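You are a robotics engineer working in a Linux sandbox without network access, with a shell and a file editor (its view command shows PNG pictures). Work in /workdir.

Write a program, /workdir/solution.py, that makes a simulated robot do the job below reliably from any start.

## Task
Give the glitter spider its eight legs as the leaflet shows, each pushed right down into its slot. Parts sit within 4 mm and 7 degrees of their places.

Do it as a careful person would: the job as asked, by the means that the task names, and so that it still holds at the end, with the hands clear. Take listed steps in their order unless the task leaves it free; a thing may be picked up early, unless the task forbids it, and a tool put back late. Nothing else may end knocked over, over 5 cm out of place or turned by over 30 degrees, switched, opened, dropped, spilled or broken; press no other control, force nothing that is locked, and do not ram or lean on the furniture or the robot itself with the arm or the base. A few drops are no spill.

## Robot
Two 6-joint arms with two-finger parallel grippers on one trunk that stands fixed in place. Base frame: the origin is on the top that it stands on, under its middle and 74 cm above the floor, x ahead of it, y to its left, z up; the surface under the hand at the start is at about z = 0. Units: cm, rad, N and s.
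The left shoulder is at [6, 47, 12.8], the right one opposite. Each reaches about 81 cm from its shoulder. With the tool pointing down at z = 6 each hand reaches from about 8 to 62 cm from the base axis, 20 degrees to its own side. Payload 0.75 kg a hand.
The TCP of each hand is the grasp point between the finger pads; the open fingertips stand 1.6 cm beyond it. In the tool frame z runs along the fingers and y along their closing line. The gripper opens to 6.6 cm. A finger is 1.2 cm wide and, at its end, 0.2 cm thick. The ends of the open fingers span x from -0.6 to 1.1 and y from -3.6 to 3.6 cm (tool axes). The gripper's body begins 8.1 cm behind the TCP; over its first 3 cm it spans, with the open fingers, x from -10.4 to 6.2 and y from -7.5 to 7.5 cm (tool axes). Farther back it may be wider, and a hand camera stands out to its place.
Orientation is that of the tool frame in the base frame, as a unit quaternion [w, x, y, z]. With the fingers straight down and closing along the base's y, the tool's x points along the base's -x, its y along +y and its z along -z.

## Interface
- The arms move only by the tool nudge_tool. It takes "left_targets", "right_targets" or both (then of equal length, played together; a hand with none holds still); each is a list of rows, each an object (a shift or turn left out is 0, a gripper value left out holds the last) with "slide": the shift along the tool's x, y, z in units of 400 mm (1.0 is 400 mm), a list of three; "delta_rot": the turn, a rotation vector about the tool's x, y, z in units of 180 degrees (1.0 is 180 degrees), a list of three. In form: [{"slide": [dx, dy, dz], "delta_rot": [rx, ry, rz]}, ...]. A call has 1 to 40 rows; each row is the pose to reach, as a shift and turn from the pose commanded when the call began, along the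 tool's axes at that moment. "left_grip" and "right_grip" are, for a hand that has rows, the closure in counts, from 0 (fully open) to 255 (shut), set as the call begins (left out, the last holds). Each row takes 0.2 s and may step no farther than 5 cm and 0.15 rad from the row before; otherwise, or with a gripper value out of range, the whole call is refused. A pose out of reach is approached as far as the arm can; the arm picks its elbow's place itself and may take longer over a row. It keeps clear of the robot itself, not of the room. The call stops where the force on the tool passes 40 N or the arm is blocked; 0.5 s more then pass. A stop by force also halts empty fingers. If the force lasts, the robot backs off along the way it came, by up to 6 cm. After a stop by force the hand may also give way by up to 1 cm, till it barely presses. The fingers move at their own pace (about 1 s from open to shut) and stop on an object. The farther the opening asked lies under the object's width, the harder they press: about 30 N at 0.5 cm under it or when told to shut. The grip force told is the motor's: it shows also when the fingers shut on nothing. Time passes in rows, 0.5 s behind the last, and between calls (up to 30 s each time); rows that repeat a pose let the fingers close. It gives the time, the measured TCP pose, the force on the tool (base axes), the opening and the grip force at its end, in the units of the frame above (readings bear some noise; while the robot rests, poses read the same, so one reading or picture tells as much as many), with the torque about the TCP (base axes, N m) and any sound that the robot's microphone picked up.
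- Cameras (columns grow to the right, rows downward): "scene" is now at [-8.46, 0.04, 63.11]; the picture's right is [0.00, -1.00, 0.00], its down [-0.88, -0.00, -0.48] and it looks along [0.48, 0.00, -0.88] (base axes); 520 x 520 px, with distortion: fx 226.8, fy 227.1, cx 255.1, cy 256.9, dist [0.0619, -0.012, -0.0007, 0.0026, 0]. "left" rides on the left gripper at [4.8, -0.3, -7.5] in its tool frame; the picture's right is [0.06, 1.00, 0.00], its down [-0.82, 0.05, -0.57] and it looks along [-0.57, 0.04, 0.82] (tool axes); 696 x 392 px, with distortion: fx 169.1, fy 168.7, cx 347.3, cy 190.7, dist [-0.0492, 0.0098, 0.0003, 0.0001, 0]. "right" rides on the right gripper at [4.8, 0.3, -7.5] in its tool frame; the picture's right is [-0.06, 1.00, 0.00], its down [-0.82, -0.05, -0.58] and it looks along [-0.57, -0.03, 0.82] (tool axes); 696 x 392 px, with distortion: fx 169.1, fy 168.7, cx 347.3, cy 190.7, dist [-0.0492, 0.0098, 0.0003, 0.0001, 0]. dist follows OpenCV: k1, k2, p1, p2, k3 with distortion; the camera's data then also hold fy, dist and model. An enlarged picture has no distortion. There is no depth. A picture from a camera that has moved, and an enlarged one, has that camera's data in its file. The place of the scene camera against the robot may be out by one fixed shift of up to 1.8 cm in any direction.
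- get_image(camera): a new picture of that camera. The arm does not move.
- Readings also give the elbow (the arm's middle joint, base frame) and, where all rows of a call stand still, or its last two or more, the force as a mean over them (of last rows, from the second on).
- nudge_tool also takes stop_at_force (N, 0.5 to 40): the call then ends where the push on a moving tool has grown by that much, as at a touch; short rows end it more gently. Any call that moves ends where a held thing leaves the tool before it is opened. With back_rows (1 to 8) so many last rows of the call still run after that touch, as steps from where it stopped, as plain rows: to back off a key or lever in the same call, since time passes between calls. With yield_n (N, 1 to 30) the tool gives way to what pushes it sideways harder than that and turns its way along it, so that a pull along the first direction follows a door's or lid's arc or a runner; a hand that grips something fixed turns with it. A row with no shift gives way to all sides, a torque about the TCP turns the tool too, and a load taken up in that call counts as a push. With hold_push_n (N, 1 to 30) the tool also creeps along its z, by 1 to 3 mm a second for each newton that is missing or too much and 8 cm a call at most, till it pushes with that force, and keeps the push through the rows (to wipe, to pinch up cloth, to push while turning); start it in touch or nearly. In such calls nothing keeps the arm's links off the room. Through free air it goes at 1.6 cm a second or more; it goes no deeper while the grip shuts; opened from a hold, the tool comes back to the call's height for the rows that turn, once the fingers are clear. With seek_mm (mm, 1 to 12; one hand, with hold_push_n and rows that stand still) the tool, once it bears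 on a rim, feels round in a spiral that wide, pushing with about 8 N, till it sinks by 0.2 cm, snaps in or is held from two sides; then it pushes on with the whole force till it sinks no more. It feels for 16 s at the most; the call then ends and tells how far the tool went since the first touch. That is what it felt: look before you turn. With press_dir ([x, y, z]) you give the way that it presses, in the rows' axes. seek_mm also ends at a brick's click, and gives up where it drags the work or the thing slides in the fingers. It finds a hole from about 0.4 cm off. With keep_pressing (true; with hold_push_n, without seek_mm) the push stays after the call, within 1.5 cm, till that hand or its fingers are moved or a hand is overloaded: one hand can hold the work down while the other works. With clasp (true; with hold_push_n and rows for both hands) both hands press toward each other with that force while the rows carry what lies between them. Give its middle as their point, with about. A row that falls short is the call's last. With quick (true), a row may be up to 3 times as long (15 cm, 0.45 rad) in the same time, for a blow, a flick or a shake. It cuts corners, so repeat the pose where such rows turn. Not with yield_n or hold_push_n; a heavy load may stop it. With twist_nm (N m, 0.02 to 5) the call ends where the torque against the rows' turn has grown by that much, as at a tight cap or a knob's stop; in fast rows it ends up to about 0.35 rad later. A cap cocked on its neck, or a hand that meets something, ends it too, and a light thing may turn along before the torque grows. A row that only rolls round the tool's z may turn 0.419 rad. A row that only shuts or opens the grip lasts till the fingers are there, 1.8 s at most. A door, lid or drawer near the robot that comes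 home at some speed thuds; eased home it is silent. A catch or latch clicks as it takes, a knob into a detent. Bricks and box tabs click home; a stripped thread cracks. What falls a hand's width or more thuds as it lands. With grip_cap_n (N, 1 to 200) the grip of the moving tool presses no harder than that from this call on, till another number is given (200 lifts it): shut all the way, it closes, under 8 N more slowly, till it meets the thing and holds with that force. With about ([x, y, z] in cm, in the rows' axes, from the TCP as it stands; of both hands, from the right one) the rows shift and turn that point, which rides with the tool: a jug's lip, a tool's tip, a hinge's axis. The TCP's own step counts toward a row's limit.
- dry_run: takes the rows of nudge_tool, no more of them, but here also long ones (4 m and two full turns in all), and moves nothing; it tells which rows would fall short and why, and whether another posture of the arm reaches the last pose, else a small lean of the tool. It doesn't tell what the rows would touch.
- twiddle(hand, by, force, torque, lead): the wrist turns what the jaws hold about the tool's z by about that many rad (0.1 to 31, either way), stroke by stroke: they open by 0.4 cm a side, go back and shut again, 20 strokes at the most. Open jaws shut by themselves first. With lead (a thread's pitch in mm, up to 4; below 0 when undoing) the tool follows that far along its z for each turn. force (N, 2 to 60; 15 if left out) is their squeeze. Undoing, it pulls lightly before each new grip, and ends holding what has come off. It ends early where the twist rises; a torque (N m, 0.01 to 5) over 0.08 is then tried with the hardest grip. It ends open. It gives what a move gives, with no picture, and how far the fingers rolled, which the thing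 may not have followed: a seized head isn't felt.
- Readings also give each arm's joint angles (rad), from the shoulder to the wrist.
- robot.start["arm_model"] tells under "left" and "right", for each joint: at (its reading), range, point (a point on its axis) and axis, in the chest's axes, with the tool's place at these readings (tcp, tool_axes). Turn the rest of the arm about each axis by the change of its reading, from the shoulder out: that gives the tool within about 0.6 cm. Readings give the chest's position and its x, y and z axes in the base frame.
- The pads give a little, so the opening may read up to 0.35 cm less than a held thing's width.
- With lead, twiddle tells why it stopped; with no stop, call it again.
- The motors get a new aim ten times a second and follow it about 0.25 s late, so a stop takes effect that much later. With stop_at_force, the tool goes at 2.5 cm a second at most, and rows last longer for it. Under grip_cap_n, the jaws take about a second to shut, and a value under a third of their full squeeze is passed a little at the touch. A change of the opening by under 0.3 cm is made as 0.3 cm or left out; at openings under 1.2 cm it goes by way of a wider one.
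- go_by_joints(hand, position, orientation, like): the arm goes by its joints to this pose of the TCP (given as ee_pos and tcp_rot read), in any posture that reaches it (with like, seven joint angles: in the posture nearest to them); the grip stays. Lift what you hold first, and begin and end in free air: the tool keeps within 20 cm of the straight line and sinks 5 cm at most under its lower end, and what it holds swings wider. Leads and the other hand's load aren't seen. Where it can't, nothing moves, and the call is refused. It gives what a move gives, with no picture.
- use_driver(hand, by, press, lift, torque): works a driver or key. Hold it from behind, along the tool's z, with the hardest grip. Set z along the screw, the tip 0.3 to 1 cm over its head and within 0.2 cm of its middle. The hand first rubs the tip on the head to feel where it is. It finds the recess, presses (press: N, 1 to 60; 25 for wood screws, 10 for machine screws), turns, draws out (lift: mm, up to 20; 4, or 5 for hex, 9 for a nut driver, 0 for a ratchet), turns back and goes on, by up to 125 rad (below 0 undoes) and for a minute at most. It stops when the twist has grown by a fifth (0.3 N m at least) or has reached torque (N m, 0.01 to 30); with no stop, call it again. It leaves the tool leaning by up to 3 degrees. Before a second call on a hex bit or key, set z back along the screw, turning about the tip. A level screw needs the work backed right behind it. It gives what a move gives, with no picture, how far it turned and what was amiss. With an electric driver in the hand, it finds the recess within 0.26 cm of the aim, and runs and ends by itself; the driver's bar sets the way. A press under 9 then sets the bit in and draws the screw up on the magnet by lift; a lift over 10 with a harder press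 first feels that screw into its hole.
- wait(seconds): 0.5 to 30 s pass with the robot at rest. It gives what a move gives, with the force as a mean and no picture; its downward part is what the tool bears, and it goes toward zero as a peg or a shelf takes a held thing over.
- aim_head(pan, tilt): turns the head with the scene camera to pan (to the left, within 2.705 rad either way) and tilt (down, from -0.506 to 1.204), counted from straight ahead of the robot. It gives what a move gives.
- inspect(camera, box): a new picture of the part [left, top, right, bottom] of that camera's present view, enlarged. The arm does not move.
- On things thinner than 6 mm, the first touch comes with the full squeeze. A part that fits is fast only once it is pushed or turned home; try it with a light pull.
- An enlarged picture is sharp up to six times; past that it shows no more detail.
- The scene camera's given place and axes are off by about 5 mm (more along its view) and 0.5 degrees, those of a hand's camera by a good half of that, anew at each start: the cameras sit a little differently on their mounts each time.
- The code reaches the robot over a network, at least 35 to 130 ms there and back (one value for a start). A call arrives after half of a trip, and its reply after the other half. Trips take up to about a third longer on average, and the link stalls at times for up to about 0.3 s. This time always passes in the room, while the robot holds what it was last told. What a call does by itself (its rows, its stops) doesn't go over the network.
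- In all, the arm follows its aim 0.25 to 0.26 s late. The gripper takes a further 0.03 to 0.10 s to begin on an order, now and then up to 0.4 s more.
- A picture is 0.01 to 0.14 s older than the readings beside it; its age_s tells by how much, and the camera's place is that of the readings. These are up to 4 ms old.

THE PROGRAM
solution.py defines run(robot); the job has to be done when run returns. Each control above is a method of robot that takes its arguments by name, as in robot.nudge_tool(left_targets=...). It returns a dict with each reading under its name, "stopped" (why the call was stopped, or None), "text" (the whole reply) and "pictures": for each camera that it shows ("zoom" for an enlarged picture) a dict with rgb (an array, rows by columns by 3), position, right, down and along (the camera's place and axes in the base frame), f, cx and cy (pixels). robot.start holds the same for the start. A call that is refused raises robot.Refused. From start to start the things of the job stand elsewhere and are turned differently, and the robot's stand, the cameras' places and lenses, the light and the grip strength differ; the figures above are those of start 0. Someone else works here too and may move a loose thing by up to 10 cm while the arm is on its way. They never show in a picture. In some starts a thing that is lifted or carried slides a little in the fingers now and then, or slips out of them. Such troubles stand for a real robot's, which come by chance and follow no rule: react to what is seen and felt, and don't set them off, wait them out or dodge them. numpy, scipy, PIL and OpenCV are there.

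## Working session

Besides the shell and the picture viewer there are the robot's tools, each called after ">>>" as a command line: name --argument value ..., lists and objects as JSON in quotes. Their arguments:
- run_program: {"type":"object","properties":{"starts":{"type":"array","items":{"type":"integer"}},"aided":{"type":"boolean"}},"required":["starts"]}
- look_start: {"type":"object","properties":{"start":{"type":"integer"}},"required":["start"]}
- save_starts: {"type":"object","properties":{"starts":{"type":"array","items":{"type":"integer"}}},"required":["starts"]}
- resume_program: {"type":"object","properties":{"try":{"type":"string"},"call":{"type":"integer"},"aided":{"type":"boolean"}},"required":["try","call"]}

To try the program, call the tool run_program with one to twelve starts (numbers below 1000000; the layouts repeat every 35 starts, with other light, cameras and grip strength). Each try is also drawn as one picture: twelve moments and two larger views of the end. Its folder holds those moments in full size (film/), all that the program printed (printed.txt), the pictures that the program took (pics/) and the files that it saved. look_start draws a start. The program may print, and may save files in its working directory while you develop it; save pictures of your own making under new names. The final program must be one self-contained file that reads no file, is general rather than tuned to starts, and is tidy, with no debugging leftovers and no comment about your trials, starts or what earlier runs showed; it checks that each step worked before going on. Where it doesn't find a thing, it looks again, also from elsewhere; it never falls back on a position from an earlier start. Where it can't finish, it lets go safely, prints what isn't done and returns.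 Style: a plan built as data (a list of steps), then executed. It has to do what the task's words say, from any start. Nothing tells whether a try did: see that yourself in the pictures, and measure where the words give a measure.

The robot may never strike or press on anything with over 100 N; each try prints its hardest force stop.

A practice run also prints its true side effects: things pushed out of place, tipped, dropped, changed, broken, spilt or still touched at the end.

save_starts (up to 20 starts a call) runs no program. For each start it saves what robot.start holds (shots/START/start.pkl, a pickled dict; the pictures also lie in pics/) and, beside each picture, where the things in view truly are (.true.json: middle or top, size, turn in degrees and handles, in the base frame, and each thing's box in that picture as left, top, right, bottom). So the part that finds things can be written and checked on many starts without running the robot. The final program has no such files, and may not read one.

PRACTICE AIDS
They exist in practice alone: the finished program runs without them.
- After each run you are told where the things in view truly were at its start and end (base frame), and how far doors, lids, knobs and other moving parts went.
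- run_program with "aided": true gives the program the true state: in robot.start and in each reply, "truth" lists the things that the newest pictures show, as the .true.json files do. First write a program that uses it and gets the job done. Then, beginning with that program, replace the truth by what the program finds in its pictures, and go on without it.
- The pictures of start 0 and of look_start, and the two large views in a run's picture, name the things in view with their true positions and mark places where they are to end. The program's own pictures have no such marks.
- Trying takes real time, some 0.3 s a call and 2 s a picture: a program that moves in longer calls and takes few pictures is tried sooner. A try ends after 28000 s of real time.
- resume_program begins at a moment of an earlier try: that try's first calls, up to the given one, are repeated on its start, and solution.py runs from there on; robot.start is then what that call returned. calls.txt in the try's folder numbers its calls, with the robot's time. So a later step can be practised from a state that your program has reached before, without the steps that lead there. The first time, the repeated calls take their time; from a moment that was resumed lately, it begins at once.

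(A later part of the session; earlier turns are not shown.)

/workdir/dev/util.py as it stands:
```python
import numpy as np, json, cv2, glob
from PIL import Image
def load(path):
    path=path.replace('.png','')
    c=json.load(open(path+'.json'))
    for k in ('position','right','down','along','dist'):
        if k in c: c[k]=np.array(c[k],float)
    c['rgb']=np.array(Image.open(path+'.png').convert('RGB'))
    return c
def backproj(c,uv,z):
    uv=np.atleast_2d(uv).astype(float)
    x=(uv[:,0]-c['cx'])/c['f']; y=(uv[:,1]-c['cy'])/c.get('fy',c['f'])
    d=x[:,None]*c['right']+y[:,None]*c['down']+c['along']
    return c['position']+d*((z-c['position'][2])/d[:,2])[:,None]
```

```bash
cd /workdir && cat src/2_see.py
```

```text
# --------------------------------------------------------------------------------------- pictures

def ramp(value, low, high):
    return np.clip((value - low) / (high - low), 0, 1)


def shade(rgb, name):
    """How much (0 to 1) white-balanced colours look like a long leg, a short leg or the dark of the body."""
    r, g, b = rgb[..., 0], rgb[..., 1], rgb[..., 2]
    if name == "long":
        return ramp((b - g) / (b + g + 12), .10, .22) * ramp((r - g) / (r + g + 12), 0, .06)
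    if name == "short":
        return ramp((r - g) / (r + g + 12), .19, .27) * ramp((r - b) / (r + b + 12), .42, .55)
    return ramp(rgb.mean(-1), 95, 70) * (1 - shade(rgb, "long")) * (1 - shade(rgb, "short"))


def sample(image, pixels):
    pixels = np.float32(pixels)
    return cv2.remap(image, pixels[..., 0], pixels[..., 1], cv2.INTER_LINEAR, borderMode=cv2.BORDER_REPLICATE)


class View:
    """A picture with its camera's lens and pose."""

    def __init__(self, picture, gain=1.0):
        self.rgb = np.float32(picture["rgb"] * np.float32(gain))
        self.size = np.array(self.rgb.shape[1::-1])
        self.focal = np.array([picture["f"], picture.get("fy", picture["f"])])
        self.centre = np.array([picture["cx"], picture["cy"]])
        self.lens = np.zeros(5) if picture.get("dist") is None else np.array(picture["dist"], float)
        u, _, v = np.linalg.svd(np.array([picture["right"], picture["down"], picture["along"]], float).T)
        self.pose = pose(u @ v, picture["position"])
        self.shades = {}

    def pixels(self, points):
        local = place(inverse(self.pose), points)
        depth = np.maximum(local[..., 2], 1e-3)
        x, y = local[..., 0] / depth, local[..., 1] / depth
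        k1, k2, p1, p2, k3 = self.lens
        r2 = np.minimum(x * x + y * y, 8)
        swell = 1 + r2 * (k1 + r2 * (k2 + r2 * k3))
        return np.stack([x * swell + 2 * p1 * x * y + p2 * (r2 + 2 * x * x),
                         y * swell + 2 * p2 * x * y + p1 * (r2 + 2 * y * y)], -1) * self.focal + self.centre

    def holds(self, pixels, margin=0.0):
        return ((pixels >= margin) & (pixels <= self.size - 1 - margin)).all(-1)

    def shade(self, name):
        if name not in self.shades:
            self.shades[name] = np.float32(shade(cv2.GaussianBlur(self.rgb, (0, 0), 0.8), name))
        return self.shades[name]

    def box(self, points, margin=0):
        pixels = self.pixels(points)
        low = np.clip(pixels.min(0) - margin, 0, self.size - 20)
        return [int(value) for value in (*low, *np.clip(pixels.max(0) + margin, low + 20, self.size))]

    def white_balance(self):
        """The gains that turn the table a neutral grey."""
        pixels = self.pixels(grid((8, 42), (-16, 16), 1.0))
        shown = self.holds(pixels)
        colours = sample(self.rgb, pixels)[shown] if shown.sum() > 100 else self.rgb.reshape(-1, 3)
        light = colours.sum(1)
        return 160 / np.median(colours[light >= np.median(light)], 0)


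def grid(xs, ys, cell):
    x, y = np.meshgrid(np.arange(xs[0], xs[1], cell), np.arange(ys[0], ys[1], cell), indexing="ij")
    return np.stack([x, y, 0 * x], -1)


# ---------------------------------------------------------------------------------- coarse search

def scan(views, marks, stances, xs, ys, cell, most=1):
    """The best (score, pose) of a thing that may stand in any of the stances anywhere over xs by ys.

    Marks are (points of the thing, shade, weight): each should show that shade, or not, if the weight is negative.
    """
    pad = int(max(np.linalg.norm(points, axis=1).max() for points, _, _ in marks) / cell) + 2
    cells = grid((xs[0] - pad * cell, xs[1] + pad * cell), (ys[0] - pad * cell, ys[1] + pad * cell), cell)
    rows, columns = cells.shape[0] - 2 * pad, cells.shape[1] - 2 * pad
    layers = {}

    def layer(name, storey):
        if (name, storey) not in layers:
            pixels = [view.pixels(cells + [0, 0, storey * cell]) for view in views]
            layers[name, storey] = np.max([sample(view.shade(name), at) * view.holds(at)
                                           for view, at in zip(views, pixels)], 0)
        return layers[name, storey]

    best, which = np.full((rows, columns), -9, np.float32), np.zeros((rows, columns), int)
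    for index, stance in enumerate(stances):
        score = np.zeros((rows, columns), np.float32)
        for points, name, weight in marks:
            for i, j, storey in np.rint(place(stance, points) / cell).astype(int):
                score += np.float32(weight / len(points)) * layer(name, storey)[pad + i:, pad + j:][:rows, :columns]
        score = cv2.GaussianBlur(score, (0, 0), 0.8)
        which[score > best] = index
        np.maximum(best, score, out=best)
    found = []
    for _ in range(most):
        i, j = np.unravel_index(best.argmax(), best.shape)
        found.append((float(best[i, j]), level(*cells[pad + i, pad + j]) @ stances[which[i, j]]))
        cv2.circle(best, (int(j), int(i)), int(2 / cell), -9, -1)
    return found


def leg_marks(kind):
    """The leg's colour along its middle, out to its tips, and not beyond them; another leg may hide a part."""
    spine, foot = upright(along(SPINE[kind], 24)), SPINE[kind][-1]
    tips = np.array([(-.7, .3), (.9, .3), foot, SPINE[kind][2] + (0, .5)])
    beyond = np.array([(-1.7, 0), (-1.4, -.6), foot + (.7, -1.2), foot + (1.3, -.6)])
    return [(spine, kind, 0.7), (upright(tips), kind, 0.3), (upright(beyond), kind, -0.3),
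            (spine[::2], "short" if kind == "long" else "long", 0.35)]


def body_marks(fitted):
    """Dark slots on a light top between a dark head and tail, and the legs that are in."""
    bearings = np.array([slot.bearing for slot in SLOTS if slot not in fitted])
    between = np.array([0, 56, 90, 123, 180, -56, -90, -123]) * DEG
    round_about = np.arange(6) * 60 * DEG
    share = 0.6 / len(SLOTS)
    marks = [(HEAD + ring(1.0, round_about), "dark", 0.2), (TAIL + ring(1.6, round_about, 2.6), "dark", 0.2),
             (np.r_[ring(3.6, between), ring(1.0, round_about)], "dark", -0.7)]
    if len(bearings):
        marks.append((np.r_[ring(SLOT_RING - .4, bearings), ring(SLOT_RING + .4, bearings)], "dark",
                      share * len(bearings)))
    return marks + [(place(seat(slot), upright(along(SPINE[slot.kind], 10))), slot.kind, share) for slot in fitted]


# ----------------------------------------------------------------------------------- fits to edges

# Points of a model's edges, where the picture has them, the edges' normals there, and which were found.
Edges = namedtuple("Edges", "points pixels normals found")
Fit = namedtuple("Fit", "pose count share")


def behind_leg(kind, eye, points):
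    """Which points a leg hides from the eye, all in the leg's frame."""
    outline, ray = OUTLINE[kind], points - eye
    across = np.where(np.abs(ray[:, 1]) < 1e-9, 1e-9, ray[:, 1])
    faces = (np.array([[-1], [1]]) * (LEG_THICKNESS / 2 - .01) - eye[1]) / across
    enter = np.maximum(faces.min(0), 0)[:, None]
    leave = np.minimum(faces.max(0), 1 - .06 / np.linalg.norm(ray, axis=1))[:, None]
    side, start = np.roll(outline, -1, 0) - outline, outline - eye[[0, 2]]
    cross = ray[:, [0]] * side[:, 1] - ray[:, [2]] * side[:, 0]
    cross = np.where(np.abs(cross) < 1e-12, 1e-12, cross)
    on_ray = (start[:, 0] * side[:, 1] - start[:, 1] * side[:, 0]) / cross
    on_side = (start[:, 0] * ray[:, [2]] - start[:, 1] * ray[:, [0]]) / cross
    meets = (on_side >= 0) & (on_side < 1)
    pierced = (meets & (on_ray > enter) & (on_ray < leave)).any(1)
    ends_inside = (meets & (on_ray > leave)).sum(1) % 2 == 1
    return (enter < leave)[:, 0] & (pierced | ends_inside)


def in_sight(view, points, legs):
    clear = np.ones(len(points), bool)
    for leg in legs:
        to_leg = inverse(leg.pose)
        clear &= ~behind_leg(leg.kind, place(to_leg, view.pose[:3, 3]), place(to_leg, points))
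    return clear


def cross_sections(view, frame, points, tangents, outward, length):
    """The picture's colours on short lines across a model's edges, from inside to outside."""
    pixels = view.pixels(place(frame, points))
    tangent = view.pixels(place(frame, points + .01 * tangents)) - pixels
    tangent /= np.linalg.norm(tangent, axis=1)[:, None] + 1e-12
    normals = np.c_[-tangent[:, 1], tangent[:, 0]]
    normals[((view.pixels(place(frame, points + .01 * outward)) - pixels) * normals).sum(1) < 0] *= -1
    steps = np.arange(-length, length + .01, .25)
    lines = pixels[:, None] + steps[None, :, None] * normals[:, None]
    colours = sum(sample(view.rgb, lines + k * tangent[:, None]) for k in (-1, 0, 1)) / 3
    return pixels, normals, steps, colours


def peaks(steps, contrast, merit):
    """For each line the place of the best edge, to a fraction of a pixel, with its index and its contrast."""
    index = np.arange(len(merit)), merit.argmax(1)
    near = np.abs(steps - steps[index[1]][:, None]) < 1.5
    weight = np.maximum(contrast - .35 * contrast[index][:, None], 0) * near + 1e-9
    return (weight * steps).sum(1) / weight.sum(1), index, contrast[index]


def body_edges(fitted, legs):
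    """Measures the rims of the free slots and of the top, where none of these legs is in the way."""
    points, tangents = [], []
    slot_corners = np.array([[-1, -1, 0], [1, -1, 0], [1, 1, 0], [-1, 1, 0]]) * [SLOT_LENGTH / 2, SLOT_WIDTH / 2, 0]
    for slot in SLOTS:
        rim = place(seat(slot), slot_corners)
        for a, b, count in zip(rim, np.roll(rim, -1, 0), (10, 6, 10, 6)) if slot not in fitted else ():
            points += [a + part * (b - a) for part in np.linspace(.12, .88, count)]
            tangents += [(b - a) / np.linalg.norm(b - a)] * count
    bearings = np.r_[32:150:3, 212:330:3] * DEG
    points = np.array(points + list(ring(BODY_RADIUS, bearings)))
    tangents = np.array(tangents + list(ring(1, bearings + np.pi / 2)))
    darker = np.cross([0, 0, 1], tangents)
    darker[-len(bearings):] *= -1

    def measure(view, frame, reach):
        keep = view.holds(view.pixels(place(frame, points)), reach + 2)
        for aside in (.08, -.12):
            keep &= in_sight(view, place(frame, points + aside * darker), legs(frame))
        if not keep.any():
            return None
        pixels, normals, steps, colours = cross_sections(view, frame, points[keep], tangents[keep], darker[keep],
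                                                         reach + 1)
        grey = colours.mean(2)
        contrast = grey[:, :-4] - grey[:, 4:]
        shift, _, strength = peaks(steps[2:-2], contrast, contrast)
        return Edges(points[keep], pixels + shift[:, None] * normals, normals, strength > 8)

    return measure


def leg_contour(kind, eye):
    """Points on a leg's edges as seen from the eye: their tangents, outward ways and whether they bound the leg."""
    outline, half = OUTLINE[kind], LEG_THICKNESS / 2
    sides = np.roll(outline, -1, 0) - outline
    lengths = np.linalg.norm(sides, axis=1)
    normals = np.c_[sides[:, 1], -sides[:, 0]] / lengths[:, None]
    facing = ((eye[[0, 2]] - outline) * normals).sum(1) > 0
    rows = []
    for i, (corner, (dx, dz), (nx, nz)) in enumerate(zip(outline, sides, normals)):
        for y in (-half, half):
            if (eye[1] * np.sign(y) > half) != facing[i] and lengths[i] > .3:
                count = max(1, int(lengths[i] / (.125 if i < len(ROOT) else .25)))
                for part in ((np.arange(count) + .5) / count * (lengths[i] - .16) + .08) / lengths[i]:
                    rows.append((corner[0] + part * dx, y, corner[1] + part * dz, -nz, 0, nx, nx, np.sign(y), nz, 1))
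        bounds = facing[i] != facing[i - 1]
        if bounds or (facing[i] and normals[i] @ normals[i - 1] < .6):
            ox, oz = normals[i] + normals[i - 1]
            rows += [(corner[0], y, corner[1], 0, 1, 0, ox, 0, oz, bounds) for y in np.linspace(-.26, .26, 7)]
    rows = np.array(rows, float)
    return rows[:, :3], rows[:, 3:6], rows[:, 6:9], rows[:, 9] > 0


def leg_edges(kind, bare_tab=False, others=()):
    """Measures a leg's edges; those of its colourless tab only if that is out of any slot."""

    def measure(view, frame, reach):
        eye = place(inverse(frame), view.pose[:3, 3])
        points, tangents, outward, bounds = leg_contour(kind, eye)
        on_tab = (points[:, 0] < 3) & (points[:, 2] < -.03)
        on_seam = (points[:, 0] < 3) & (np.abs(points[:, 2]) <= .03)
        keep = ~behind_leg(kind, eye, points) & (bare_tab | ~(on_tab | on_seam))
        keep &= view.holds(view.pixels(place(frame, points)), reach + 3) & in_sight(view, place(frame, points), others)
        if not keep.any():
            return None
        on_tab, on_seam, bounds = on_tab[keep], on_seam[keep], (bounds & ~on_tab & ~on_seam)[keep]
        pixels, normals, steps, colours = cross_sections(view, frame, points[keep], tangents[keep], outward[keep],
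                                                         reach + 2.5)
        contrast, steps = np.linalg.norm(colours[:, 12:-8] - colours[:, 8:-12], axis=2), steps[10:-10]
        tint = shade(colours, kind)
        inner, outer = tint[:, :-20], tint[:, 20:]
        gate = np.select([bounds[:, None], on_seam[:, None], on_tab[:, None]],
                         [inner * (1 - outer), np.abs(inner - outer), (1 - inner) * (1 - outer)], inner * outer)
        shift, index, strength = peaks(steps, contrast, contrast * gate * np.exp(-.7 * (steps / reach) ** 2))
        found = (gate[index] > .4) & (strength > 6) & (bounds | on_seam | (reach < 5))
        return Edges(points[keep], pixels + shift[:, None] * normals, normals, found)

    return measure


def fit(measure, views, guess, spread, reaches=(16, 10, 6, 4, 2.5, 2.5)):
    """Moves a model from the guess, which may be out by about the spread (a twist), till its edges match."""
    frame, stiffness = guess, np.diag(1 / np.square(spread))
    for reach in reaches:
        seen = [(view, edges) for view in views for edges in [measure(view, frame, reach)] if edges is not None]
        if not seen:
            return Fit(guess, 0, 0.0)
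        found = np.concatenate([edges.found for _, edges in seen])

        def misses(trial):
            return np.concatenate([((edges.pixels - view.pixels(place(trial, edges.points))) * edges.normals).sum(1)
                                   for view, edges in seen])

        for narrowing in (2, 3.5, 5, 6.5):
            miss = misses(frame)
            slopes = np.stack([(miss - misses(frame @ from_twist(axis * 1e-4))) / 1e-4 for axis in np.eye(6)], 1)
            weight = found / (1 + (miss * narrowing / reach) ** 2) / .6 ** 2
            frame = frame @ from_twist(np.linalg.solve(slopes.T @ (slopes * weight[:, None]) + stiffness,
                                                       slopes.T @ (weight * miss) - stiffness @ offset(guess, frame)))
    matched = found & (np.abs(misses(frame)) < 0.9)
    return Fit(frame, int(matched.sum()), float(matched.mean()))


# ----------------------------------------------------------------------------------------- finders

def best_view(views, point):
    return min(views, key=lambda view: np.abs(view.pixels(point) / view.size - .5).max())


def find_legs(views, xs, ys, known):
    """The legs that stand in a board, the clearest first, but for the known ones."""
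    stances = [level(z=BOARD_TOP, yaw=yaw) for yaw in np.arange(0, 360, 3) * DEG]
    candidates = []
    for kind in OUTLINE:
        for score, guess in scan(views, leg_marks(kind), stances, xs, ys, .25, most=14):
            view = best_view(views, place(guess, (4, 0, 3)))
            if score > .6:
                match = fit(leg_edges(kind), [view], guess, (1, 1, .2, .01, .01, .2), (8, 5, 3, 2.5))
                candidates.append((match, kind, view))
    legs = []
    for match, kind, view in sorted(candidates, key=lambda candidate: -candidate[0].share):
        spine = place(match.pose, upright(along(SPINE[kind], 20)))
        eye = view.pose[:3, 3]
        unclaimed = in_sight(view, eye + 2 * (spine - eye), [leg for leg in known + legs if leg.kind == kind])
        if match.share > .45 and match.count > 40 and unclaimed.mean() > .55:
            legs.append(Leg(kind, match.pose))
    return legs


def find_body(views, xs, ys, fitted, heights=(BODY_TOP,), yaws=np.arange(0, 360, 5) * DEG, cell=.25):
    stances = [level(z=z, yaw=yaw) for z in heights for yaw in yaws]
    return scan(views, body_marks(fitted), stances, xs, ys, cell)[0]


def around(frame, doubt):
    """The ranges of x and of y within the doubt of a pose."""
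    return [(middle - doubt, middle + doubt) for middle in frame[:2, 3]]


def seated_legs(body, slots):
    return [Leg(slot.kind, body @ seat(slot)) for slot in slots]
```

```bash
cd /workdir && cat src/3_room.py src/4_arm.py
```

```text
# ----------------------------------------------------------------------------------- room to work

SIDES = {"left": 1, "right": -1}
LEG_HOLD = hand(1.0, 0, 3.3, 0)  # the tool on a leg's thigh, in the leg's frame
EASY_REACH, EASY_ROLL = 55.5, 172 * DEG
MAST_FOOT = 6.0
MAST_CLEARANCE = 19.0  # of the body's middle, so that a hand over any slot stays off the camera's mast


def shoulder(side):
    return np.array([6.0, 47.0 * SIDES[side]])


def bearing_from(side, xy):
    away = xy - shoulder(side)
    return np.arctan2(away[..., 1], away[..., 0])


def arm_margin(side, xy, yaw):
    """How far (about cm) a hand that points down at this place and yaw is from the ends of its reach and its roll."""
    roll = np.abs(wrap(yaw - bearing_from(side, xy)))
    return np.minimum(EASY_REACH - np.linalg.norm(xy - shoulder(side), axis=-1), (EASY_ROLL - roll) / (4 * DEG))


def nearer_side(frame):
    return "left" if frame[1, 3] > 0 else "right"


def carried(spots, point):
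    """Where a point of the body lies, for each spot (x, y, yaw) of the body."""
    c, s = np.cos(spots[:, 2]), np.sin(spots[:, 2])
    return spots[:, :2] + np.c_[c * point[0] - s * point[1], s * point[0] + c * point[1]]


def spot_of(frame):
    return np.array([frame[0, 3], frame[1, 3], heading(frame)])


def discs(slots):
    """The spider with legs in these slots as (middle, radius) of balls in the body frame."""
    balls = [(HEAD, HEAD_RADIUS), (TAIL, TAIL_RADIUS), (np.array([0, 0, -1.0]), BODY_RADIUS)]
    return balls + [(point, 0.5) for slot in slots for point in place(seat(slot), upright(along(SPINE[slot.kind], 12)))]


class Table:
    """How far each place on the table is from anything but the spider."""

    XS, YS, CELL = (-4, 60), (-44, 44), 0.25

    def __init__(self, views, body, fitted):
        cells = grid(self.XS, self.YS, self.CELL)
        taken = np.zeros(cells.shape[:2], bool)
        for view in views:
            pixels = view.pixels(cells)
            colour = cv2.GaussianBlur(sample(cv2.GaussianBlur(view.rgb, (0, 0), 1), pixels), (0, 0), 0.8)
            grey = colour.mean(2)
            lines = grey < .88 * cv2.morphologyEx(grey, cv2.MORPH_CLOSE, np.ones((7, 7)))
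            taken |= view.holds(pixels, 8) & (lines | (grey < 50) | (np.ptp(colour, axis=2) > .25 * grey + 8))
        eye = views[0].pose[:3, 3]
        rays = (cells - eye) / np.linalg.norm(cells - eye, axis=2, keepdims=True)
        for middle, radius in discs(fitted):
            middle = place(body, middle)
            taken &= np.linalg.norm(np.cross(rays, middle - eye), axis=2) > radius + 1.2
            taken &= np.linalg.norm(cells[..., :2] - middle[:2], axis=2) > radius + 1.0
        _, labels, stats, _ = cv2.connectedComponentsWithStats(np.uint8(taken))
        taken &= stats[labels, cv2.CC_STAT_AREA] > 30
        taken |= np.linalg.norm(cells, axis=2) < MAST_FOOT
        self.gaps = cv2.distanceTransform(np.uint8(~taken), cv2.DIST_L2, 5) * self.CELL

    def gap(self, xy):
        index = np.rint((xy - (self.XS[0], self.YS[0])) / self.CELL).astype(int)
        index = np.clip(index, 0, np.array(self.gaps.shape) - 1)
        return self.gaps[index[..., 0], index[..., 1]]

    def clearance(self, spots, slots):
        return np.min([self.gap(carried(spots, middle)) - radius for middle, radius in discs(slots)], 0)


def share_out(spots, slots, legs):
    """The best way to share slots of one kind between the arms, given each arm's legs: the margins and the sides."""
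    supply = {side: sum(leg.kind == slots[0].kind and nearer_side(leg.pose) == side for leg in legs) for side in SIDES}
    ways = list(itertools.product(SIDES, repeat=len(slots)))
    lacks = [sum(max(0, way.count(side) - supply[side]) for side in SIDES) for way in ways]
    ways = [way for way, lack in zip(ways, lacks) if lack == min(lacks)]
    margin = {(side, slot): arm_margin(side, carried(spots, (seat(slot) @ LEG_HOLD)[:2, 3]), spots[:, 2] + slot.bearing)
              for side in SIDES for slot in slots}
    margins = np.array([[margin[side, slot] for side, slot in zip(way, slots)] for way in ways])
    worth = margins.min(1) + 0.01 * margins.mean(1)
    return worth.max(0), [ways[index] for index in worth.argmax(0)]


def ease(spots, table, empty, legs):
    """The least margin, of room and of reach, that the rest of the job has with the body at each spot."""
    margins = [table.clearance(spots, SLOTS), np.linalg.norm(spots[:, :2], axis=1) - MAST_CLEARANCE]
    for kind in OUTLINE:
        slots = [slot for slot in empty if slot.kind == kind]
        if slots:
            margins.append(share_out(spots, slots, legs)[0])
    return np.min(margins, 0)


def better_spots(here, table, fitted, legs):
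    """Spots with more ease to which the body can slide straight, the best first."""
    empty = [slot for slot in SLOTS if slot not in fitted]
    spots = np.array(list(itertools.product(np.arange(16, 36, .5), np.arange(-14, 14.1, .5),
                                            here[2] + np.arange(-60, 61, 7.5) * DEG)))
    gain = np.minimum(ease(spots, table, empty, legs), 3.5) - ease(here[None], table, empty, legs)
    worth = gain - .03 * np.linalg.norm(spots[:, :2] - here[:2], axis=1) - .01 * np.abs(spots[:, 2] - here[2]) / DEG
    least = min(table.clearance(here[None], fitted)[0] - .3, 1.0)
    for index in np.argsort(-worth)[:3000]:
        if gain[index] > 0.7 and table.clearance(np.linspace(here, spots[index], 30), fitted).min() >= least:
            yield spots[index]


# -------------------------------------------------------------------------------------- the robot

class Setback(Exception):
    """A step did not go as planned: the hands draw back, and it is tried again from a new look."""


class Link:
    """The robot, with its latest readings."""

    def __init__(self, robot):
        self.robot, self.state = robot, robot.start

    def call(self, control, **arguments):
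        try:
            reply = getattr(self.robot, control)(**arguments)
        except self.robot.Refused as refusal:
            raise Setback(f"{control} was refused: {refusal}") from None
        if "left_ee_pos" in reply:
            self.state = reply
        dbg_call(control, arguments, reply)  #dbg
        return reply


class SceneCamera:
    def __init__(self, link):
        self.link, self.shift, self.whole, self.gain = link, np.zeros(3), None, 1.0

    def aim(self, pan, tilt):
        self.link.call("aim_head", pan=pan, tilt=tilt)
        self.whole = View(self.link.call("get_image", camera="scene")["pictures"]["scene"])
        self.gain = self.whole.white_balance()

    def look(self, points):
        reply = self.link.call("inspect", camera="scene", box=self.whole.box(points - self.shift))
        view = View(reply["pictures"]["zoom"], self.gain)
        view.pose[:3, 3] += self.shift
        return view


class Arm:
    """An arm whose true pose is its read one, corrected for its joints' zeros and its hand's mount."""

    JOINTS = [0, 1, 3, 4, 5, 6]
    STRETCH, WRIST, SHOULDER_HEIGHT = 60.0, 20.0, 12.8

    def __init__(self, link, side):
        self.link, self.side, self.sign = link, side, SIDES[side]
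        self.model = link.robot.start["arm_model"][side]
        self.camera = View(link.robot.start["pictures"][side])
        self.gain = self.camera.white_balance()
        self.mount = inverse(self.reading()) @ self.camera.pose
        self.errors = np.zeros(12)
        self.load = None  # a Leg, posed in the tool's frame

    def sense(self, name):
        return np.array(self.link.state[f"{self.side}_{name}"])

    def reading(self):
        w, x, y, z = self.sense("tcp_rot")
        return pose(Rotation.from_quat([x, y, z, w]).as_matrix(), self.sense("ee_pos"))

    def forward(self, angles):
        frame = level(z=self.SHOULDER_HEIGHT)
        for j in self.JOINTS:
            axis, point = np.array(self.model["axis"][j]), np.array(self.model["point"][j])
            turn = Rotation.from_rotvec(axis / np.linalg.norm(axis) * (angles[j] - self.model["at"][j])).as_matrix()
            frame = frame @ pose(turn, point - turn @ point)
        u, _, v = np.linalg.svd(np.array(self.model["tool_axes"]).T)
        return frame @ pose(u @ v, self.model["tcp"])

    def roll_at(self, frame, near=0.0):
        """About the last joint's angle at a pose, within half a turn of near."""
        roll = self.sign * (heading(frame) + np.pi - bearing_from(self.side, frame[:2, 3]))
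        return near + wrap(roll - near)

    def solve(self, target, roll):
        angles = np.array([-self.sign * bearing_from(self.side, target[:2, 3]), .2, 0, 1.2, 0, 1.7, roll])
        scale = np.array([1, 1, 1, 20, 20, 20])
        for _ in range(12):
            frame = self.forward(angles)
            miss = offset(frame, target) * scale
            if np.abs(miss).max() < 1e-3:
                break
            slopes = np.stack([offset(frame, self.forward(angles + np.eye(7)[j] * 1e-5)) * scale / 1e-5
                               for j in self.JOINTS], 1)
            change = np.linalg.solve(slopes.T @ slopes + .01 * np.eye(6), slopes.T @ miss)
            angles[self.JOINTS] += change * min(1, .5 / np.abs(change).max())
        return angles

    def correction(self, angles, errors):
        """The true pose of the fingers in the frame of the read one."""
        zeros = np.insert(errors[:6], 2, 0)
        return inverse(self.forward(angles)) @ self.forward(angles + zeros)

    def tool(self):
        return self.reading() @ self.correction(self.sense("joint angles"), self.errors)

    def held(self):
        return [Leg(self.load.kind, self.tool() @ self.load.pose)] if self.load else []

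    def learn(self, sightings, body):
        """Finds the errors from sightings (reading, joint angles, the body seen from the camera); returns the body."""
        noise = np.array([.06, .06, .06, .004, .004, .003])
        likely = np.array([.012, .012, .012, .04, .04, .05, .2, .2, .2, .004, .004, .004, 1.5, 1.5, .012])

        def moved(guess):
            return body @ level(guess[12], guess[13], 0, guess[14])

        def misses(guess):
            seen = [reading @ self.correction(angles, guess) @ from_twist(guess[6:12]) @ self.mount @ sight
                    for reading, angles, sight in sightings]
            return np.concatenate([offset(moved(guess), frame) / noise for frame in seen] + [guess / likely])

        solution = least_squares(misses, np.r_[self.errors, 0, 0, 0])
        self.errors = solution.x[:12]
        return moved(solution.x), float(np.sqrt(np.mean(solution.fun ** 2)))

    def look(self, points):
        self.camera.pose = self.tool() @ from_twist(self.errors[6:]) @ self.mount
        reply = self.link.call("inspect", camera=self.side, box=self.camera.box(points, 3))
        view = View(reply["pictures"]["zoom"], self.gain)
        view.pose = self.camera.pose
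        return view

    def within_reach(self, target):
        """The target, drawn toward the shoulder as far as the arm needs."""
        away = target[:2, 3] - shoulder(self.side)
        distance = np.linalg.norm(away)
        most = np.sqrt(self.STRETCH ** 2 - (target[2, 3] + self.WRIST - self.SHOULDER_HEIGHT) ** 2) - .7
        return level(*(away / distance * min(0, most - distance))) @ target

    def path(self, target, pace):
        """Rows to a true pose: straight, with the last joint kept inside its range."""
        start, roll = self.reading(), self.sense("joint angles")[6]
        end_roll, limit = self.roll_at(target), self.model["range"][6][1] - .5 * DEG
        if abs(self.roll_at(target, roll) - roll) < 25 * DEG and abs(self.roll_at(target, roll)) < limit + 12 * DEG:
            end_roll = self.roll_at(target, roll)
        angles = self.solve(target, end_roll) - np.insert(self.errors[:6], 2, 0)
        end = target @ inverse(self.correction(angles, self.errors))
        excess = angles[6] - np.clip(angles[6], -limit, limit)
        end = end @ level(yaw=self.sign * excess)

        def split(frame, near):
            tilt = offset(hand(*frame[:3, 3], heading(frame) + np.pi), frame)[3:]
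            return np.r_[frame[:3, 3], self.roll_at(frame, near), tilt]

        first, last = split(start, roll), split(end, angles[6])
        for count in itertools.count(max(1, int(np.ceil(np.linalg.norm(last[:3] - first[:3]) / pace)))):
            poses = [hand(*at[:3], bearing_from(self.side, at[:2]) + self.sign * at[3])
                     @ from_twist(np.r_[0, 0, 0, at[4:]]) for at in np.linspace(first, last, count + 1)]
            if count > abs(last[3] - first[3]) and all(np.linalg.norm(offset(a, b)[3:]) < .13
                                                       for a, b in zip(poses, poses[1:])):
                return [offset(start, frame) for frame in poses[1:]]

    def send(self, rows, **options):
        options[f"{self.side}_targets"] = [{"slide": [float(value) for value in row[:3] / 40],
                                            "delta_rot": [float(value) for value in row[3:] / np.pi]} for row in rows]
        stopped = self.link.call("nudge_tool", **options)["stopped"]
        if stopped:
            raise Setback(f"the {self.side} arm was stopped: {stopped}")

    def move(self, target, pace=3.0, **options):
        rows = self.path(target, pace)
        while len(rows) > 39:
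            self.send(rows[:min(40, len(rows) // 2)], **options)
            rows = self.path(target, pace)
        self.send(rows + rows[-1:], **options)

    def shift(self, way, turn=(0, 0, 0), pace=0.25):
        """Moves the command by this much along the base's axes, wherever the tool has got to."""
        to_tool = self.tool()[:3, :3].T
        count = int(np.ceil(max(np.linalg.norm(way) / pace, np.linalg.norm(turn) / .1, 1)))
        rows = list(np.linspace(0, np.r_[to_tool @ way, to_tool @ turn], count + 1)[1:])
        self.send(rows + rows[-1:])

    def settle(self, target, tolerance):
        for _ in range(4):
            if np.abs(offset(self.tool(), target)[:3]).max() < tolerance:
                break
            self.move(target)

    def grip(self, width):
        """Sets the opening; returns what it has become."""
        self.send([np.zeros(6)], **{f"{self.side}_grip": int(round(255 * (1 - width / 6.6)))})
        return float(self.sense("width"))
```

```bash
cd /workdir && cat src/5_job.py src/dbg.py src/build.py dev/lib.py
```

```text
# ---------------------------------------------------------------------------------------- the job

TRAVEL_HEIGHT = 20.5  # of the tool: a held leg's foot then passes over the legs on the boards
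PARKS = [(24, 36, 27), (13, 31, 30)]
TOP_RIM = ring(BODY_RADIUS, np.arange(12) * 30 * DEG)


class Job:
    def __init__(self, robot):
        self.link = Link(robot)
        self.scene = SceneCamera(self.link)
        self.arms = {side: Arm(self.link, side) for side in SIDES}
        self.fitted, self.calibrated = [], []
        self.body, self.legs, self.table = None, [], None

    # Looking

    def park(self, arm, which=0):
        """Straight up and then aside, out of the scene camera's way."""
        x, y, z = PARKS[which]
        target = hand(x, y * arm.sign, z, bearing_from(arm.side, np.array([x, y * arm.sign])))
        here = arm.tool()
        if here[2, 3] < TRAVEL_HEIGHT - 1.5:
            arm.move(arm.within_reach(raised(here, TRAVEL_HEIGHT - here[2, 3])))
        if np.linalg.norm(here[:3, 3] - target[:3, 3]) > 2.5:
            arm.move(target, pace=4)

    def clear_hands(self, which=0):
        for arm in self.arms.values():
            self.park(arm, which)

    def body_from_scene(self, guess):
        view = self.scene.look(place(guess, corners((0, 0, 1), (12, 12, 3))))
        yaws = heading(guess) + np.arange(-6, 6.1, 1.5) * DEG
        score, guess = find_body([view], *around(guess, 1.5), self.fitted, yaws=yaws, cell=.15)
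        depth = .05 if self.scene.shift.any() else 2
        match = fit(body_edges(self.fitted, lambda frame: seated_legs(frame, self.fitted)), [view], guess,
                    (1, 1, depth, .002, .002, .03), (8, 5, 3, 2.5))
        dbg("scene body", score, match.count, match.share)  #dbg
        if score < .55 or match.count < 25:
            return None
        if not self.scene.shift.any():
            self.scene.shift[2] = BODY_TOP - match.pose[2, 3]
        return level(*match.pose[:2, 3], BODY_TOP, heading(match.pose))

    def survey(self, wanted=None):
        """Finds the body, the legs on the boards and the free table; looks from elsewhere if something is missed."""
        for which, (pan, tilt) in enumerate([(0, 1.0), (0.15, 0.85)]):
            self.clear_hands(which)
            if which or self.scene.whole is None:
                self.scene.aim(pan, tilt)
            views = [self.scene.look(corners((27, y, 5), (24, 22, 5))) for y in (-33, 0, 33)]
            before = self.scene.shift.copy()
            score, guess = find_body(views, (4, 52), (-30, 30), self.fitted)
            body = self.body_from_scene(guess) if score > .5 else None
            if body is None:
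                continue
            for view in views:
                view.pose[:3, 3] += self.scene.shift - before
            self.body, self.table = body, Table(views, body, self.fitted)
            self.legs = [leg for leg in find_legs(views, (4, 56), (-50, 50), seated_legs(body, self.fitted))
                         if np.linalg.norm(leg.pose[:2, 3] - body[:2, 3]) > 6]
            dbg_survey(self)  #dbg
            if wanted is None or any(leg.kind == wanted for leg in self.legs):
                return
        raise Setback("the body is not to be seen" if body is None else f"no {wanted} leg is to be seen")

    def sight_body(self, arm, doubt, tilt=0.02):
        """Finds the body anew with a hand's camera, within the doubt of where it was."""
        view = arm.look(place(self.body, TOP_RIM * (1.05 + doubt / BODY_RADIUS)))
        guess = self.body
        if doubt >= 1:
            heights = guess[2, 3] + np.linspace(-10, 10, 1 + 2 * int(tilt * 20)) * tilt * (tilt > .05)
            yaws = heading(guess) + np.arange(-5, 5.1) * doubt * DEG
            guess = find_body([view], *around(guess, doubt), self.fitted, heights, yaws, .15)[1]
        held, loose = arm.held(), max(doubt, .2)
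        match = fit(body_edges(self.fitted, lambda frame: seated_legs(frame, self.fitted) + held), [view], guess,
                    (loose, loose, max(loose / 3, 15 * tilt), tilt, tilt, .05 * loose))
        dbg("sight body", doubt, match.count, match.share, offset(self.body, match.pose) * U)  #dbg
        if match.count < 40 or match.share < .4:
            raise Setback(f"the {arm.side} hand does not see the body where it was")
        self.body = match.pose
        return view

    def sight_leg(self, arm, leg, doubt):
        """Finds a standing leg anew with a hand's camera."""
        view = arm.look(place(leg.pose, np.r_[corners((0, 0, 0), 1.2 + doubt), corners(
            upright(SPINE[leg.kind])[2], .8 + doubt / 2)]))
        guess = leg.pose
        if doubt >= 1:
            stances = [level(z=guess[2, 3], yaw=heading(guess) + turn) for turn in np.arange(-12, 12.1, 1.5) * DEG]
            guess = scan([view], leg_marks(leg.kind), stances, *around(guess, doubt), .12)[0][1]
        match = fit(leg_edges(leg.kind), [view], guess, (1, .5, .4, .025, .02, .05), (24, 16, 10, 6, 4, 2.5))
        dbg("sight leg", doubt, match.count, match.share, offset(leg.pose, match.pose) * U)  #dbg
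        if match.count < 30 or match.share < .45:
            raise Setback(f"the {arm.side} hand does not see the {leg.kind} leg where it was")
        return Leg(leg.kind, match.pose)

    def sight_load(self, arm):
        """Measures how the leg lies in the fingers."""
        leg = arm.held()[0]
        views = [arm.look(place(leg.pose, corners((0, 0, -.5), (1.6, 1.2, 1.8)))),
                 arm.look(place(leg.pose, np.r_[upright(OUTLINE[leg.kind], -1), upright(OUTLINE[leg.kind], 1)]))]
        match = fit(leg_edges(leg.kind, bare_tab=True), views, leg.pose, (.5, .3, .5, .05, .07, .05),
                    (24, 16, 10, 6, 4, 2.5, 2.5))
        dbg("sight load", match.count, match.share, offset(leg.pose, match.pose) * U, offset(inverse(LEG_HOLD), inverse(arm.tool()) @ match.pose) * U)  #dbg
        if match.count < 50 or match.share < .4:
            raise Setback(f"the {arm.side} hand does not see the leg in its fingers")
        arm.load = Leg(leg.kind, inverse(arm.tool()) @ match.pose)

    # Getting ready

    def calibrate(self, arm, rolls=(0, 80, 150, -70)):
        """Learns an arm's errors by looking at the slots with the hand turned several ways."""
        before, sightings = self.body, []
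        middle = before[:2, 3]
        for roll in rolls:
            yaw = bearing_from(arm.side, middle) + roll * DEG * arm.sign
            arm.move(arm.within_reach(hand(*(middle + 2 * np.array([np.cos(yaw), np.sin(yaw)])), 17, yaw)))
            if not sightings:
                self.sight_body(arm, 4, tilt=.15)
            view = self.sight_body(arm, 1.5 if sightings else .3, tilt=.1)
            sightings.append((arm.reading(), arm.sense("joint angles"), inverse(view.pose) @ self.body))
            self.body, misfit = arm.learn(sightings, before)
        dbg("calibrated", arm.side, misfit, arm.errors[:6] / DEG, arm.errors[6:9], offset(before, self.body) * U)  #dbg
        self.park(arm)
        after = self.body_from_scene(before)
        if after is None or np.abs(offset(before, after)[:2]).max() > .3 or misfit > 2.5:
            raise Setback("the body did not lie still while the arm looked at it")
        self.scene.shift[:2] += (self.body[:2, 3] - before[:2, 3]) / (1 + len(self.calibrated))

    def get_to_know(self, side):
        self.make_room()
        self.calibrate(self.arms[side])
        self.calibrated.append(side)

    def holds_on_body(self, spots):
        """Ways (side, hold in the body frame, width) for a free hand to slide the body between these spots."""
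        holds = [(seat(slot) @ LEG_HOLD, LEG_THICKNESS) for slot in self.fitted]
        if not holds:
            holds = [(hand(HEAD[0], 0, -.3, yaw), 2 * HEAD_RADIUS) for yaw in (0, np.pi)]
        ways = []
        for (hold, width), arm in itertools.product(holds, self.arms.values()):
            xy, yaw = carried(spots, hold[:2, 3]), spots[:, 2] + heading(hold) + np.pi
            roll = np.abs(np.unwrap(wrap(yaw - bearing_from(arm.side, xy)))).max()
            margin = arm_margin(arm.side, xy, yaw).min()
            if not arm.load and margin > -3 and roll < EASY_ROLL:
                ways.append((min(margin, 6) - roll + (arm.side in self.calibrated), arm, hold, width))
        return max(ways, key=lambda way: way[0])[1:] if ways else None

    def make_room(self, wanted=None):
        """Looks, and slides the body till both arms reach its slots and the legs have room."""
        for _ in range(3):
            self.survey(wanted)
            here = spot_of(self.body)
            legs = self.legs + [leg for arm in self.arms.values() for leg in arm.held()]
            now = ease(here[None], self.table, [slot for slot in SLOTS if slot not in self.fitted], legs)[0]
            dbg("ease", now)  #dbg
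            if now > (0.3 if self.calibrated else 1.2):
                return
            for spot in itertools.islice(better_spots(here, self.table, self.fitted, legs), 200):
                way = self.holds_on_body(np.linspace(here, spot, 8))
                if way:
                    self.slide_body(*way, level(spot[0], spot[1], BODY_TOP, spot[2]))
                    break
            else:
                return
        self.survey(wanted)

    def slide_body(self, arm, hold, width, target):
        dbg("slide", arm.side, width, spot_of(self.body) * [1, 1, 57.3], spot_of(target) * [1, 1, 57.3])  #dbg
        if not arm.errors.any():
            before, shift = self.body, self.scene.shift.copy()
            self.calibrate(arm, rolls=(0, 70, -70))
            target = level(*(self.scene.shift - shift)) @ target
        arm.grip(min(6.6, width + 2.2) if width > 1 else 1.9)
        arm.move(arm.within_reach(raised(self.body @ hold, TRAVEL_HEIGHT - BODY_TOP - hold[2, 3])))
        arm.move(arm.within_reach(raised(self.body @ hold, 9)))
        self.sight_body(arm, 2)
        self.body = level(*self.body[:2, 3], self.body[2, 3], heading(self.body))
        arm.move(raised(self.body @ hold, 5))
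        arm.settle(raised(self.body @ hold, 5), .2)
        arm.move(self.body @ hold, pace=.6, stop_at_force=15)
        arm.settle(self.body @ hold, .2)
        held = arm.grip(0)
        dbg("held", held)  #dbg
        if abs(held - width + .1) > .4:
            raise Setback("the fingers missed the body")
        end = raised(target, self.body[2, 3] - BODY_TOP) @ hold
        arm.move(raised(end, .2 if width > 1 else 0), pace=.8)
        arm.move(end)
        self.let_go(arm, min(6.6, width + 2.2) if width > 1 else 1.8)

    # Handling a leg

    def let_go(self, arm, width):
        arm.load = None
        arm.grip(width)
        here = arm.tool()
        for height in (1, 2.5, 6):
            arm.move(raised(here, height), pace=height / 3)

    def pick(self, arm, leg):
        arm.grip(2.8)
        arm.move(raised(leg.pose @ LEG_HOLD, TRAVEL_HEIGHT - leg.pose[2, 3] - LEG_HOLD[2, 3]))
        for height, doubt in ((8.5, 2.5), (4, .5), (1, .3)):
            arm.move(raised(leg.pose @ LEG_HOLD, height), pace=1.5, stop_at_force=20)
            leg = self.sight_leg(arm, leg, doubt)
        arm.move(leg.pose @ LEG_HOLD, pace=.5)
        arm.settle(leg.pose @ LEG_HOLD, .15)
        dbg("at leg", offset(leg.pose @ LEG_HOLD, arm.tool()) * U)  #dbg
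        width = arm.grip(0)
        if abs(width - LEG_THICKNESS + .1) > .25:
            raise Setback(f"the fingers closed to {width:.2f} cm, not on the leg")
        here = arm.tool()
        arm.load = Leg(leg.kind, inverse(here) @ leg.pose)
        for height in (1, 2, 3):
            arm.move(raised(here, height), pace=.35)
        arm.move(raised(here, TRAVEL_HEIGHT - here[2, 3]))
        self.sight_load(arm)

    def tool_over(self, arm, slot, height):
        return self.body @ seat(slot) @ level(z=height) @ inverse(arm.load.pose)

    def miss(self, arm, slot):
        """The twist from the slot's seat to the held leg, with the shift taken at the tip of its tab."""
        tip = level(z=-TAB_DEPTH)
        return offset(self.body @ seat(slot) @ tip, arm.held()[0].pose @ tip)

    def steer(self, arm, slot, down):
        """Takes back the sideways miss and the lean while going down by this much."""
        here, target = arm.tool(), self.tool_over(arm, slot, self.miss(arm, slot)[2] - down)
        arm.shift(target[:3, 3] - here[:3, 3], here[:3, :3] @ offset(here, target)[3:])

    def line_up(self, arm, slot):
        """Brings the tab to just over its slot."""
        for height, doubt in ((14, 3), (7, 1)):
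            arm.move(arm.within_reach(self.tool_over(arm, slot, height)))
            self.sight_body(arm, doubt)
        self.sight_load(arm)
        arm.move(self.tool_over(arm, slot, 4.5), pace=1)
        self.steer(arm, slot, .8)
        self.sight_body(arm, .2, tilt=.01)
        for _ in range(8):
            miss = self.miss(arm, slot)
            dbg("  hover", miss * U)  #dbg
            if miss[2] < TAB_DEPTH + .65 and np.abs(miss[:2]).max() < .1:
                break
            self.steer(arm, slot, np.clip(miss[2] - TAB_DEPTH - .5, 0, .5))

    def push_home(self, arm, slot):
        """Goes down till the leg bears, then takes the push off again; tells whether the leg got to the bottom."""
        rest = arm.sense("wrist_force")[2]
        for _ in range(14):
            if self.miss(arm, slot)[2] > TAB_DEPTH - .4:
                self.steer(arm, slot, .4)
            else:
                arm.shift([0, 0, -.5])
            height, push = self.miss(arm, slot)[2], arm.sense("wrist_force")[2] - rest
            dbg("  down", self.miss(arm, slot) * U, arm.sense("wrist_force"))  #dbg
            if push > (10 if height > TAB_DEPTH - .5 else 18 if height < .35 else 26):
                break
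        for _ in range(6):
            push = arm.sense("wrist_force")[2] - rest
            if push < 3:
                break
            arm.shift([0, 0, min(push / 18, 1)])
            dbg("  up", self.miss(arm, slot) * U, arm.sense("wrist_force"))  #dbg
        return height < .6

    def sight_seat(self, view, slot):
        """Measures a leg in its slot: the Fit, and whether it sits right down and straight."""
        home = self.body @ seat(slot)
        others = seated_legs(self.body, [other for other in self.fitted if other != slot])
        match = fit(leg_edges(slot.kind, others=others), [view], home, (.05, .05, .5, .04, .04, .05))
        miss = offset(home, match.pose)
        dbg("seat", slot.name, match.count, match.share, miss * U)  #dbg
        return match, match.share > .4 and abs(miss[2]) < .3 and np.linalg.norm(miss[3:]) < 6 * DEG

    def add_leg(self, slot):
        self.make_room(slot.kind)
        here = spot_of(self.body)[None]
        empty = [other for other in SLOTS if other.kind == slot.kind and other not in self.fitted]
        arm = next((arm for arm in self.arms.values() if arm.load), None)
        if arm is None:
            side = share_out(here, empty, self.legs)[1][0][empty.index(slot)]
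            legs = [leg for leg in self.legs if leg.kind == slot.kind]
            leg = next((leg for leg in legs if nearer_side(leg.pose) == side), legs[0])
            arm = self.arms[nearer_side(leg.pose)]
            self.pick(arm, leg)
        for _ in range(3):
            self.line_up(arm, slot)
            if self.push_home(arm, slot):
                break
            arm.move(raised(arm.tool(), 3), pace=.5)
        else:
            raise Setback("the tab does not go into its slot")
        self.let_go(arm, 1.8)
        self.fitted.append(slot)
        self.sight_body(arm, 1)
        leg = seated_legs(self.body, [slot])[0]
        view = arm.look(place(leg.pose, np.r_[upright(OUTLINE[leg.kind], -1), upright(OUTLINE[leg.kind], 1)]))
        self.sight_seat(view, slot)

    def check(self):
        self.survey()
        view = self.scene.look(place(self.body, corners((0, 0, 2), (13, 13, 4))))
        for slot in self.fitted:
            self.sight_seat(view, slot)

    def draw_back(self):
        for arm in self.arms.values():
            if arm.load and arm.sense("width") < .4:
                arm.load = None
            if not arm.load and arm.tool()[2, 3] < 12 and arm.sense("gripper_force") > 5:
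                self.let_go(arm, min(6.6, arm.sense("width") + 1.1))


PLAN = [("get_to_know", "left"), ("get_to_know", "right")] + [("add_leg", slot) for slot in SLOTS] + [("check",)]


def run(robot):
    job = Job(robot)
    for index, (step, *arguments) in enumerate(PLAN):
        dbg("==", step, *arguments)  #dbg
        for attempt in range(3):
            try:
                if attempt:
                    job.draw_back()
                getattr(job, step)(*arguments)
                break
            except Setback as setback:
                print(f"{step}: {setback}")
                dbg("SETBACK", setback)  #dbg
        else:
            print("Not done:", len(PLAN[index:]))
            return
import json as _json, time as _time
U = np.array([10, 10, 10, 57.3, 57.3, 57.3])
np.set_printoptions(precision=1, suppress=True, linewidth=200)
_D = {"n": 0, "log": None, "truth": None, "t": _time.time(), "clock": 0}
_F = open("dbg.txt", "w")
def dbg(*a):
    print(f"[{_D['n']}]", *[round(float(x), 2) if isinstance(x, (float, np.floating)) else x for x in a], flush=True, file=_F)
def dbg_call(control, arguments, reply):
    _D["n"] += 1
    if _D["log"] is None: _D["log"] = open("log.jsonl", "w")
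    if reply.get("truth") and arguments.get("camera") == "scene":
        _D["truth"] = _D["truth"] or {}
        _D["last"] = reply["truth"]
    r = {k: v for k, v in reply.items() if k not in ("pictures", "text", "truth")}
    t = reply.get("text", "")
    extra = [l for l in t.split("\n") if l and ":" in l and l.split(":")[0] not in reply or l and ":" not in l]
    if extra and control == "nudge_tool": dbg("TEXT", " | ".join(extra)[:300])
    _D["log"].write(_json.dumps({"n": _D["n"], "name": control, "args": {a: (b[-1] if "targets" in a else b) for a, b in arguments.items()}, "r": r, "truth": reply.get("truth")}, default=lambda o: np.asarray(o).tolist()) + "\n"); _D["log"].flush()
def dbg_survey(job):
    s = ""
    for t in _D.get("last") or []:
        if "body" in t["name"]:
            a = (t["yaw"] - 90) * DEG
            s = f"true {np.array(t['centre'][:2]) + 2.15 * np.array([np.cos(a), np.sin(a)])} {wrap(a) / DEG:.0f}"
    dbg("survey", spot_of(job.body) * [1, 1, 57.3], s, "shift", job.scene.shift, " ".join(f"{l.kind[0]}({l.pose[0,3]:.0f},{l.pose[1,3]:.0f},{heading(l.pose)/DEG:.0f})" for l in job.legs), f"t={_time.time()-_D['t']:.0f}")


import glob,sys
fs=sorted(glob.glob('/workdir/src/[0-9]_*.py')); final='final' in sys.argv
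if not final: fs.insert(1,'/workdir/src/dbg.py')
s=''.join(open(f).read() for f in fs)
if final: s=''.join(l for l in s.splitlines(True) if not l.rstrip().endswith('#dbg'))
for f in sys.argv[1:]:
    if f.endswith('.py'): s+='\n'+open(f).read()
open('/workdir/solution.py','w').write(s); compile(s,'solution.py','exec'); print(len(s.splitlines()),'lines')
import glob,time,sys,json
from util import load
from PIL import Image
for f in sorted(glob.glob('/workdir/src/[0-9]_*.py')): exec(compile(open(f).read(),f,'exec'))
np.set_printoptions(precision=2,suppress=True,linewidth=170)
U=np.array([10,10,10,57.3,57.3,57.3])
def truth(s):
    th=json.load(open(glob.glob(f'/workdir/shots/{s%35}/pics/*scene*.true.json')[0]))['things']
    b=[t for t in th if 'body' in t['name']][0]; a=(b['yaw']-90)*DEG
    MB=level(*(np.array(b['centre'][:2])+2.15*np.array([np.cos(a),np.sin(a)])),3,a); legs=[]
    for t in th:
        if 'leg' in t['name']:
            y=t['yaw']*DEG; legs.append(Leg(t['name'].split()[0],level(*t['centre'][:2],4.2,y)@level(-(t['size'][0]/2-.98))))
    return MB,legs
def draw(v,measure,M,L=3,s=1,im=None):
    if im is None: im=cv2.resize(np.clip(v.rgb,0,255).astype(np.uint8),None,fx=s,fy=s,interpolation=cv2.INTER_CUBIC)
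    e=measure(v,M,L)
    if e is not None:
        for a,b,o in zip(v.pixels(place(M,e.points)),e.pixels,e.found):
            cv2.circle(im,tuple(np.int32((a+.5)*s-.5)),1,(0,255,0) if o and np.linalg.norm(a-b)<.9 else (255,255,0) if o else (255,0,0),-1)
    return im
def tile(ims,out='/tmp/m.png',cols=2,scale=1):
    ims=[cv2.resize(np.clip(i,0,255).astype(np.uint8),None,fx=scale,fy=scale,interpolation=cv2.INTER_AREA) for i in ims]
    h=max(i.shape[0] for i in ims); w=max(i.shape[1] for i in ims); M=np.zeros((h*((len(ims)+cols-1)//cols),w*cols,3),np.uint8)
    for k,i in enumerate(ims): M[k//cols*h:k//cols*h+i.shape[0],k%cols*w:k%cols*w+i.shape[1]]=i if i.ndim==3 else i[...,None]
    Image.fromarray(M).save(out)
def pics_of(d):
    L=[json.loads(l) for l in open(d+'/log.jsonl')]; fs=sorted(glob.glob(d+'/pics/*.png'),key=lambda f:int(f.split('/')[-1].split('_')[0]))[3:]
    ns=[l['n'] for l in L if l['name'] in ('inspect','get_image')]
    return L,dict(zip(ns,fs))
```

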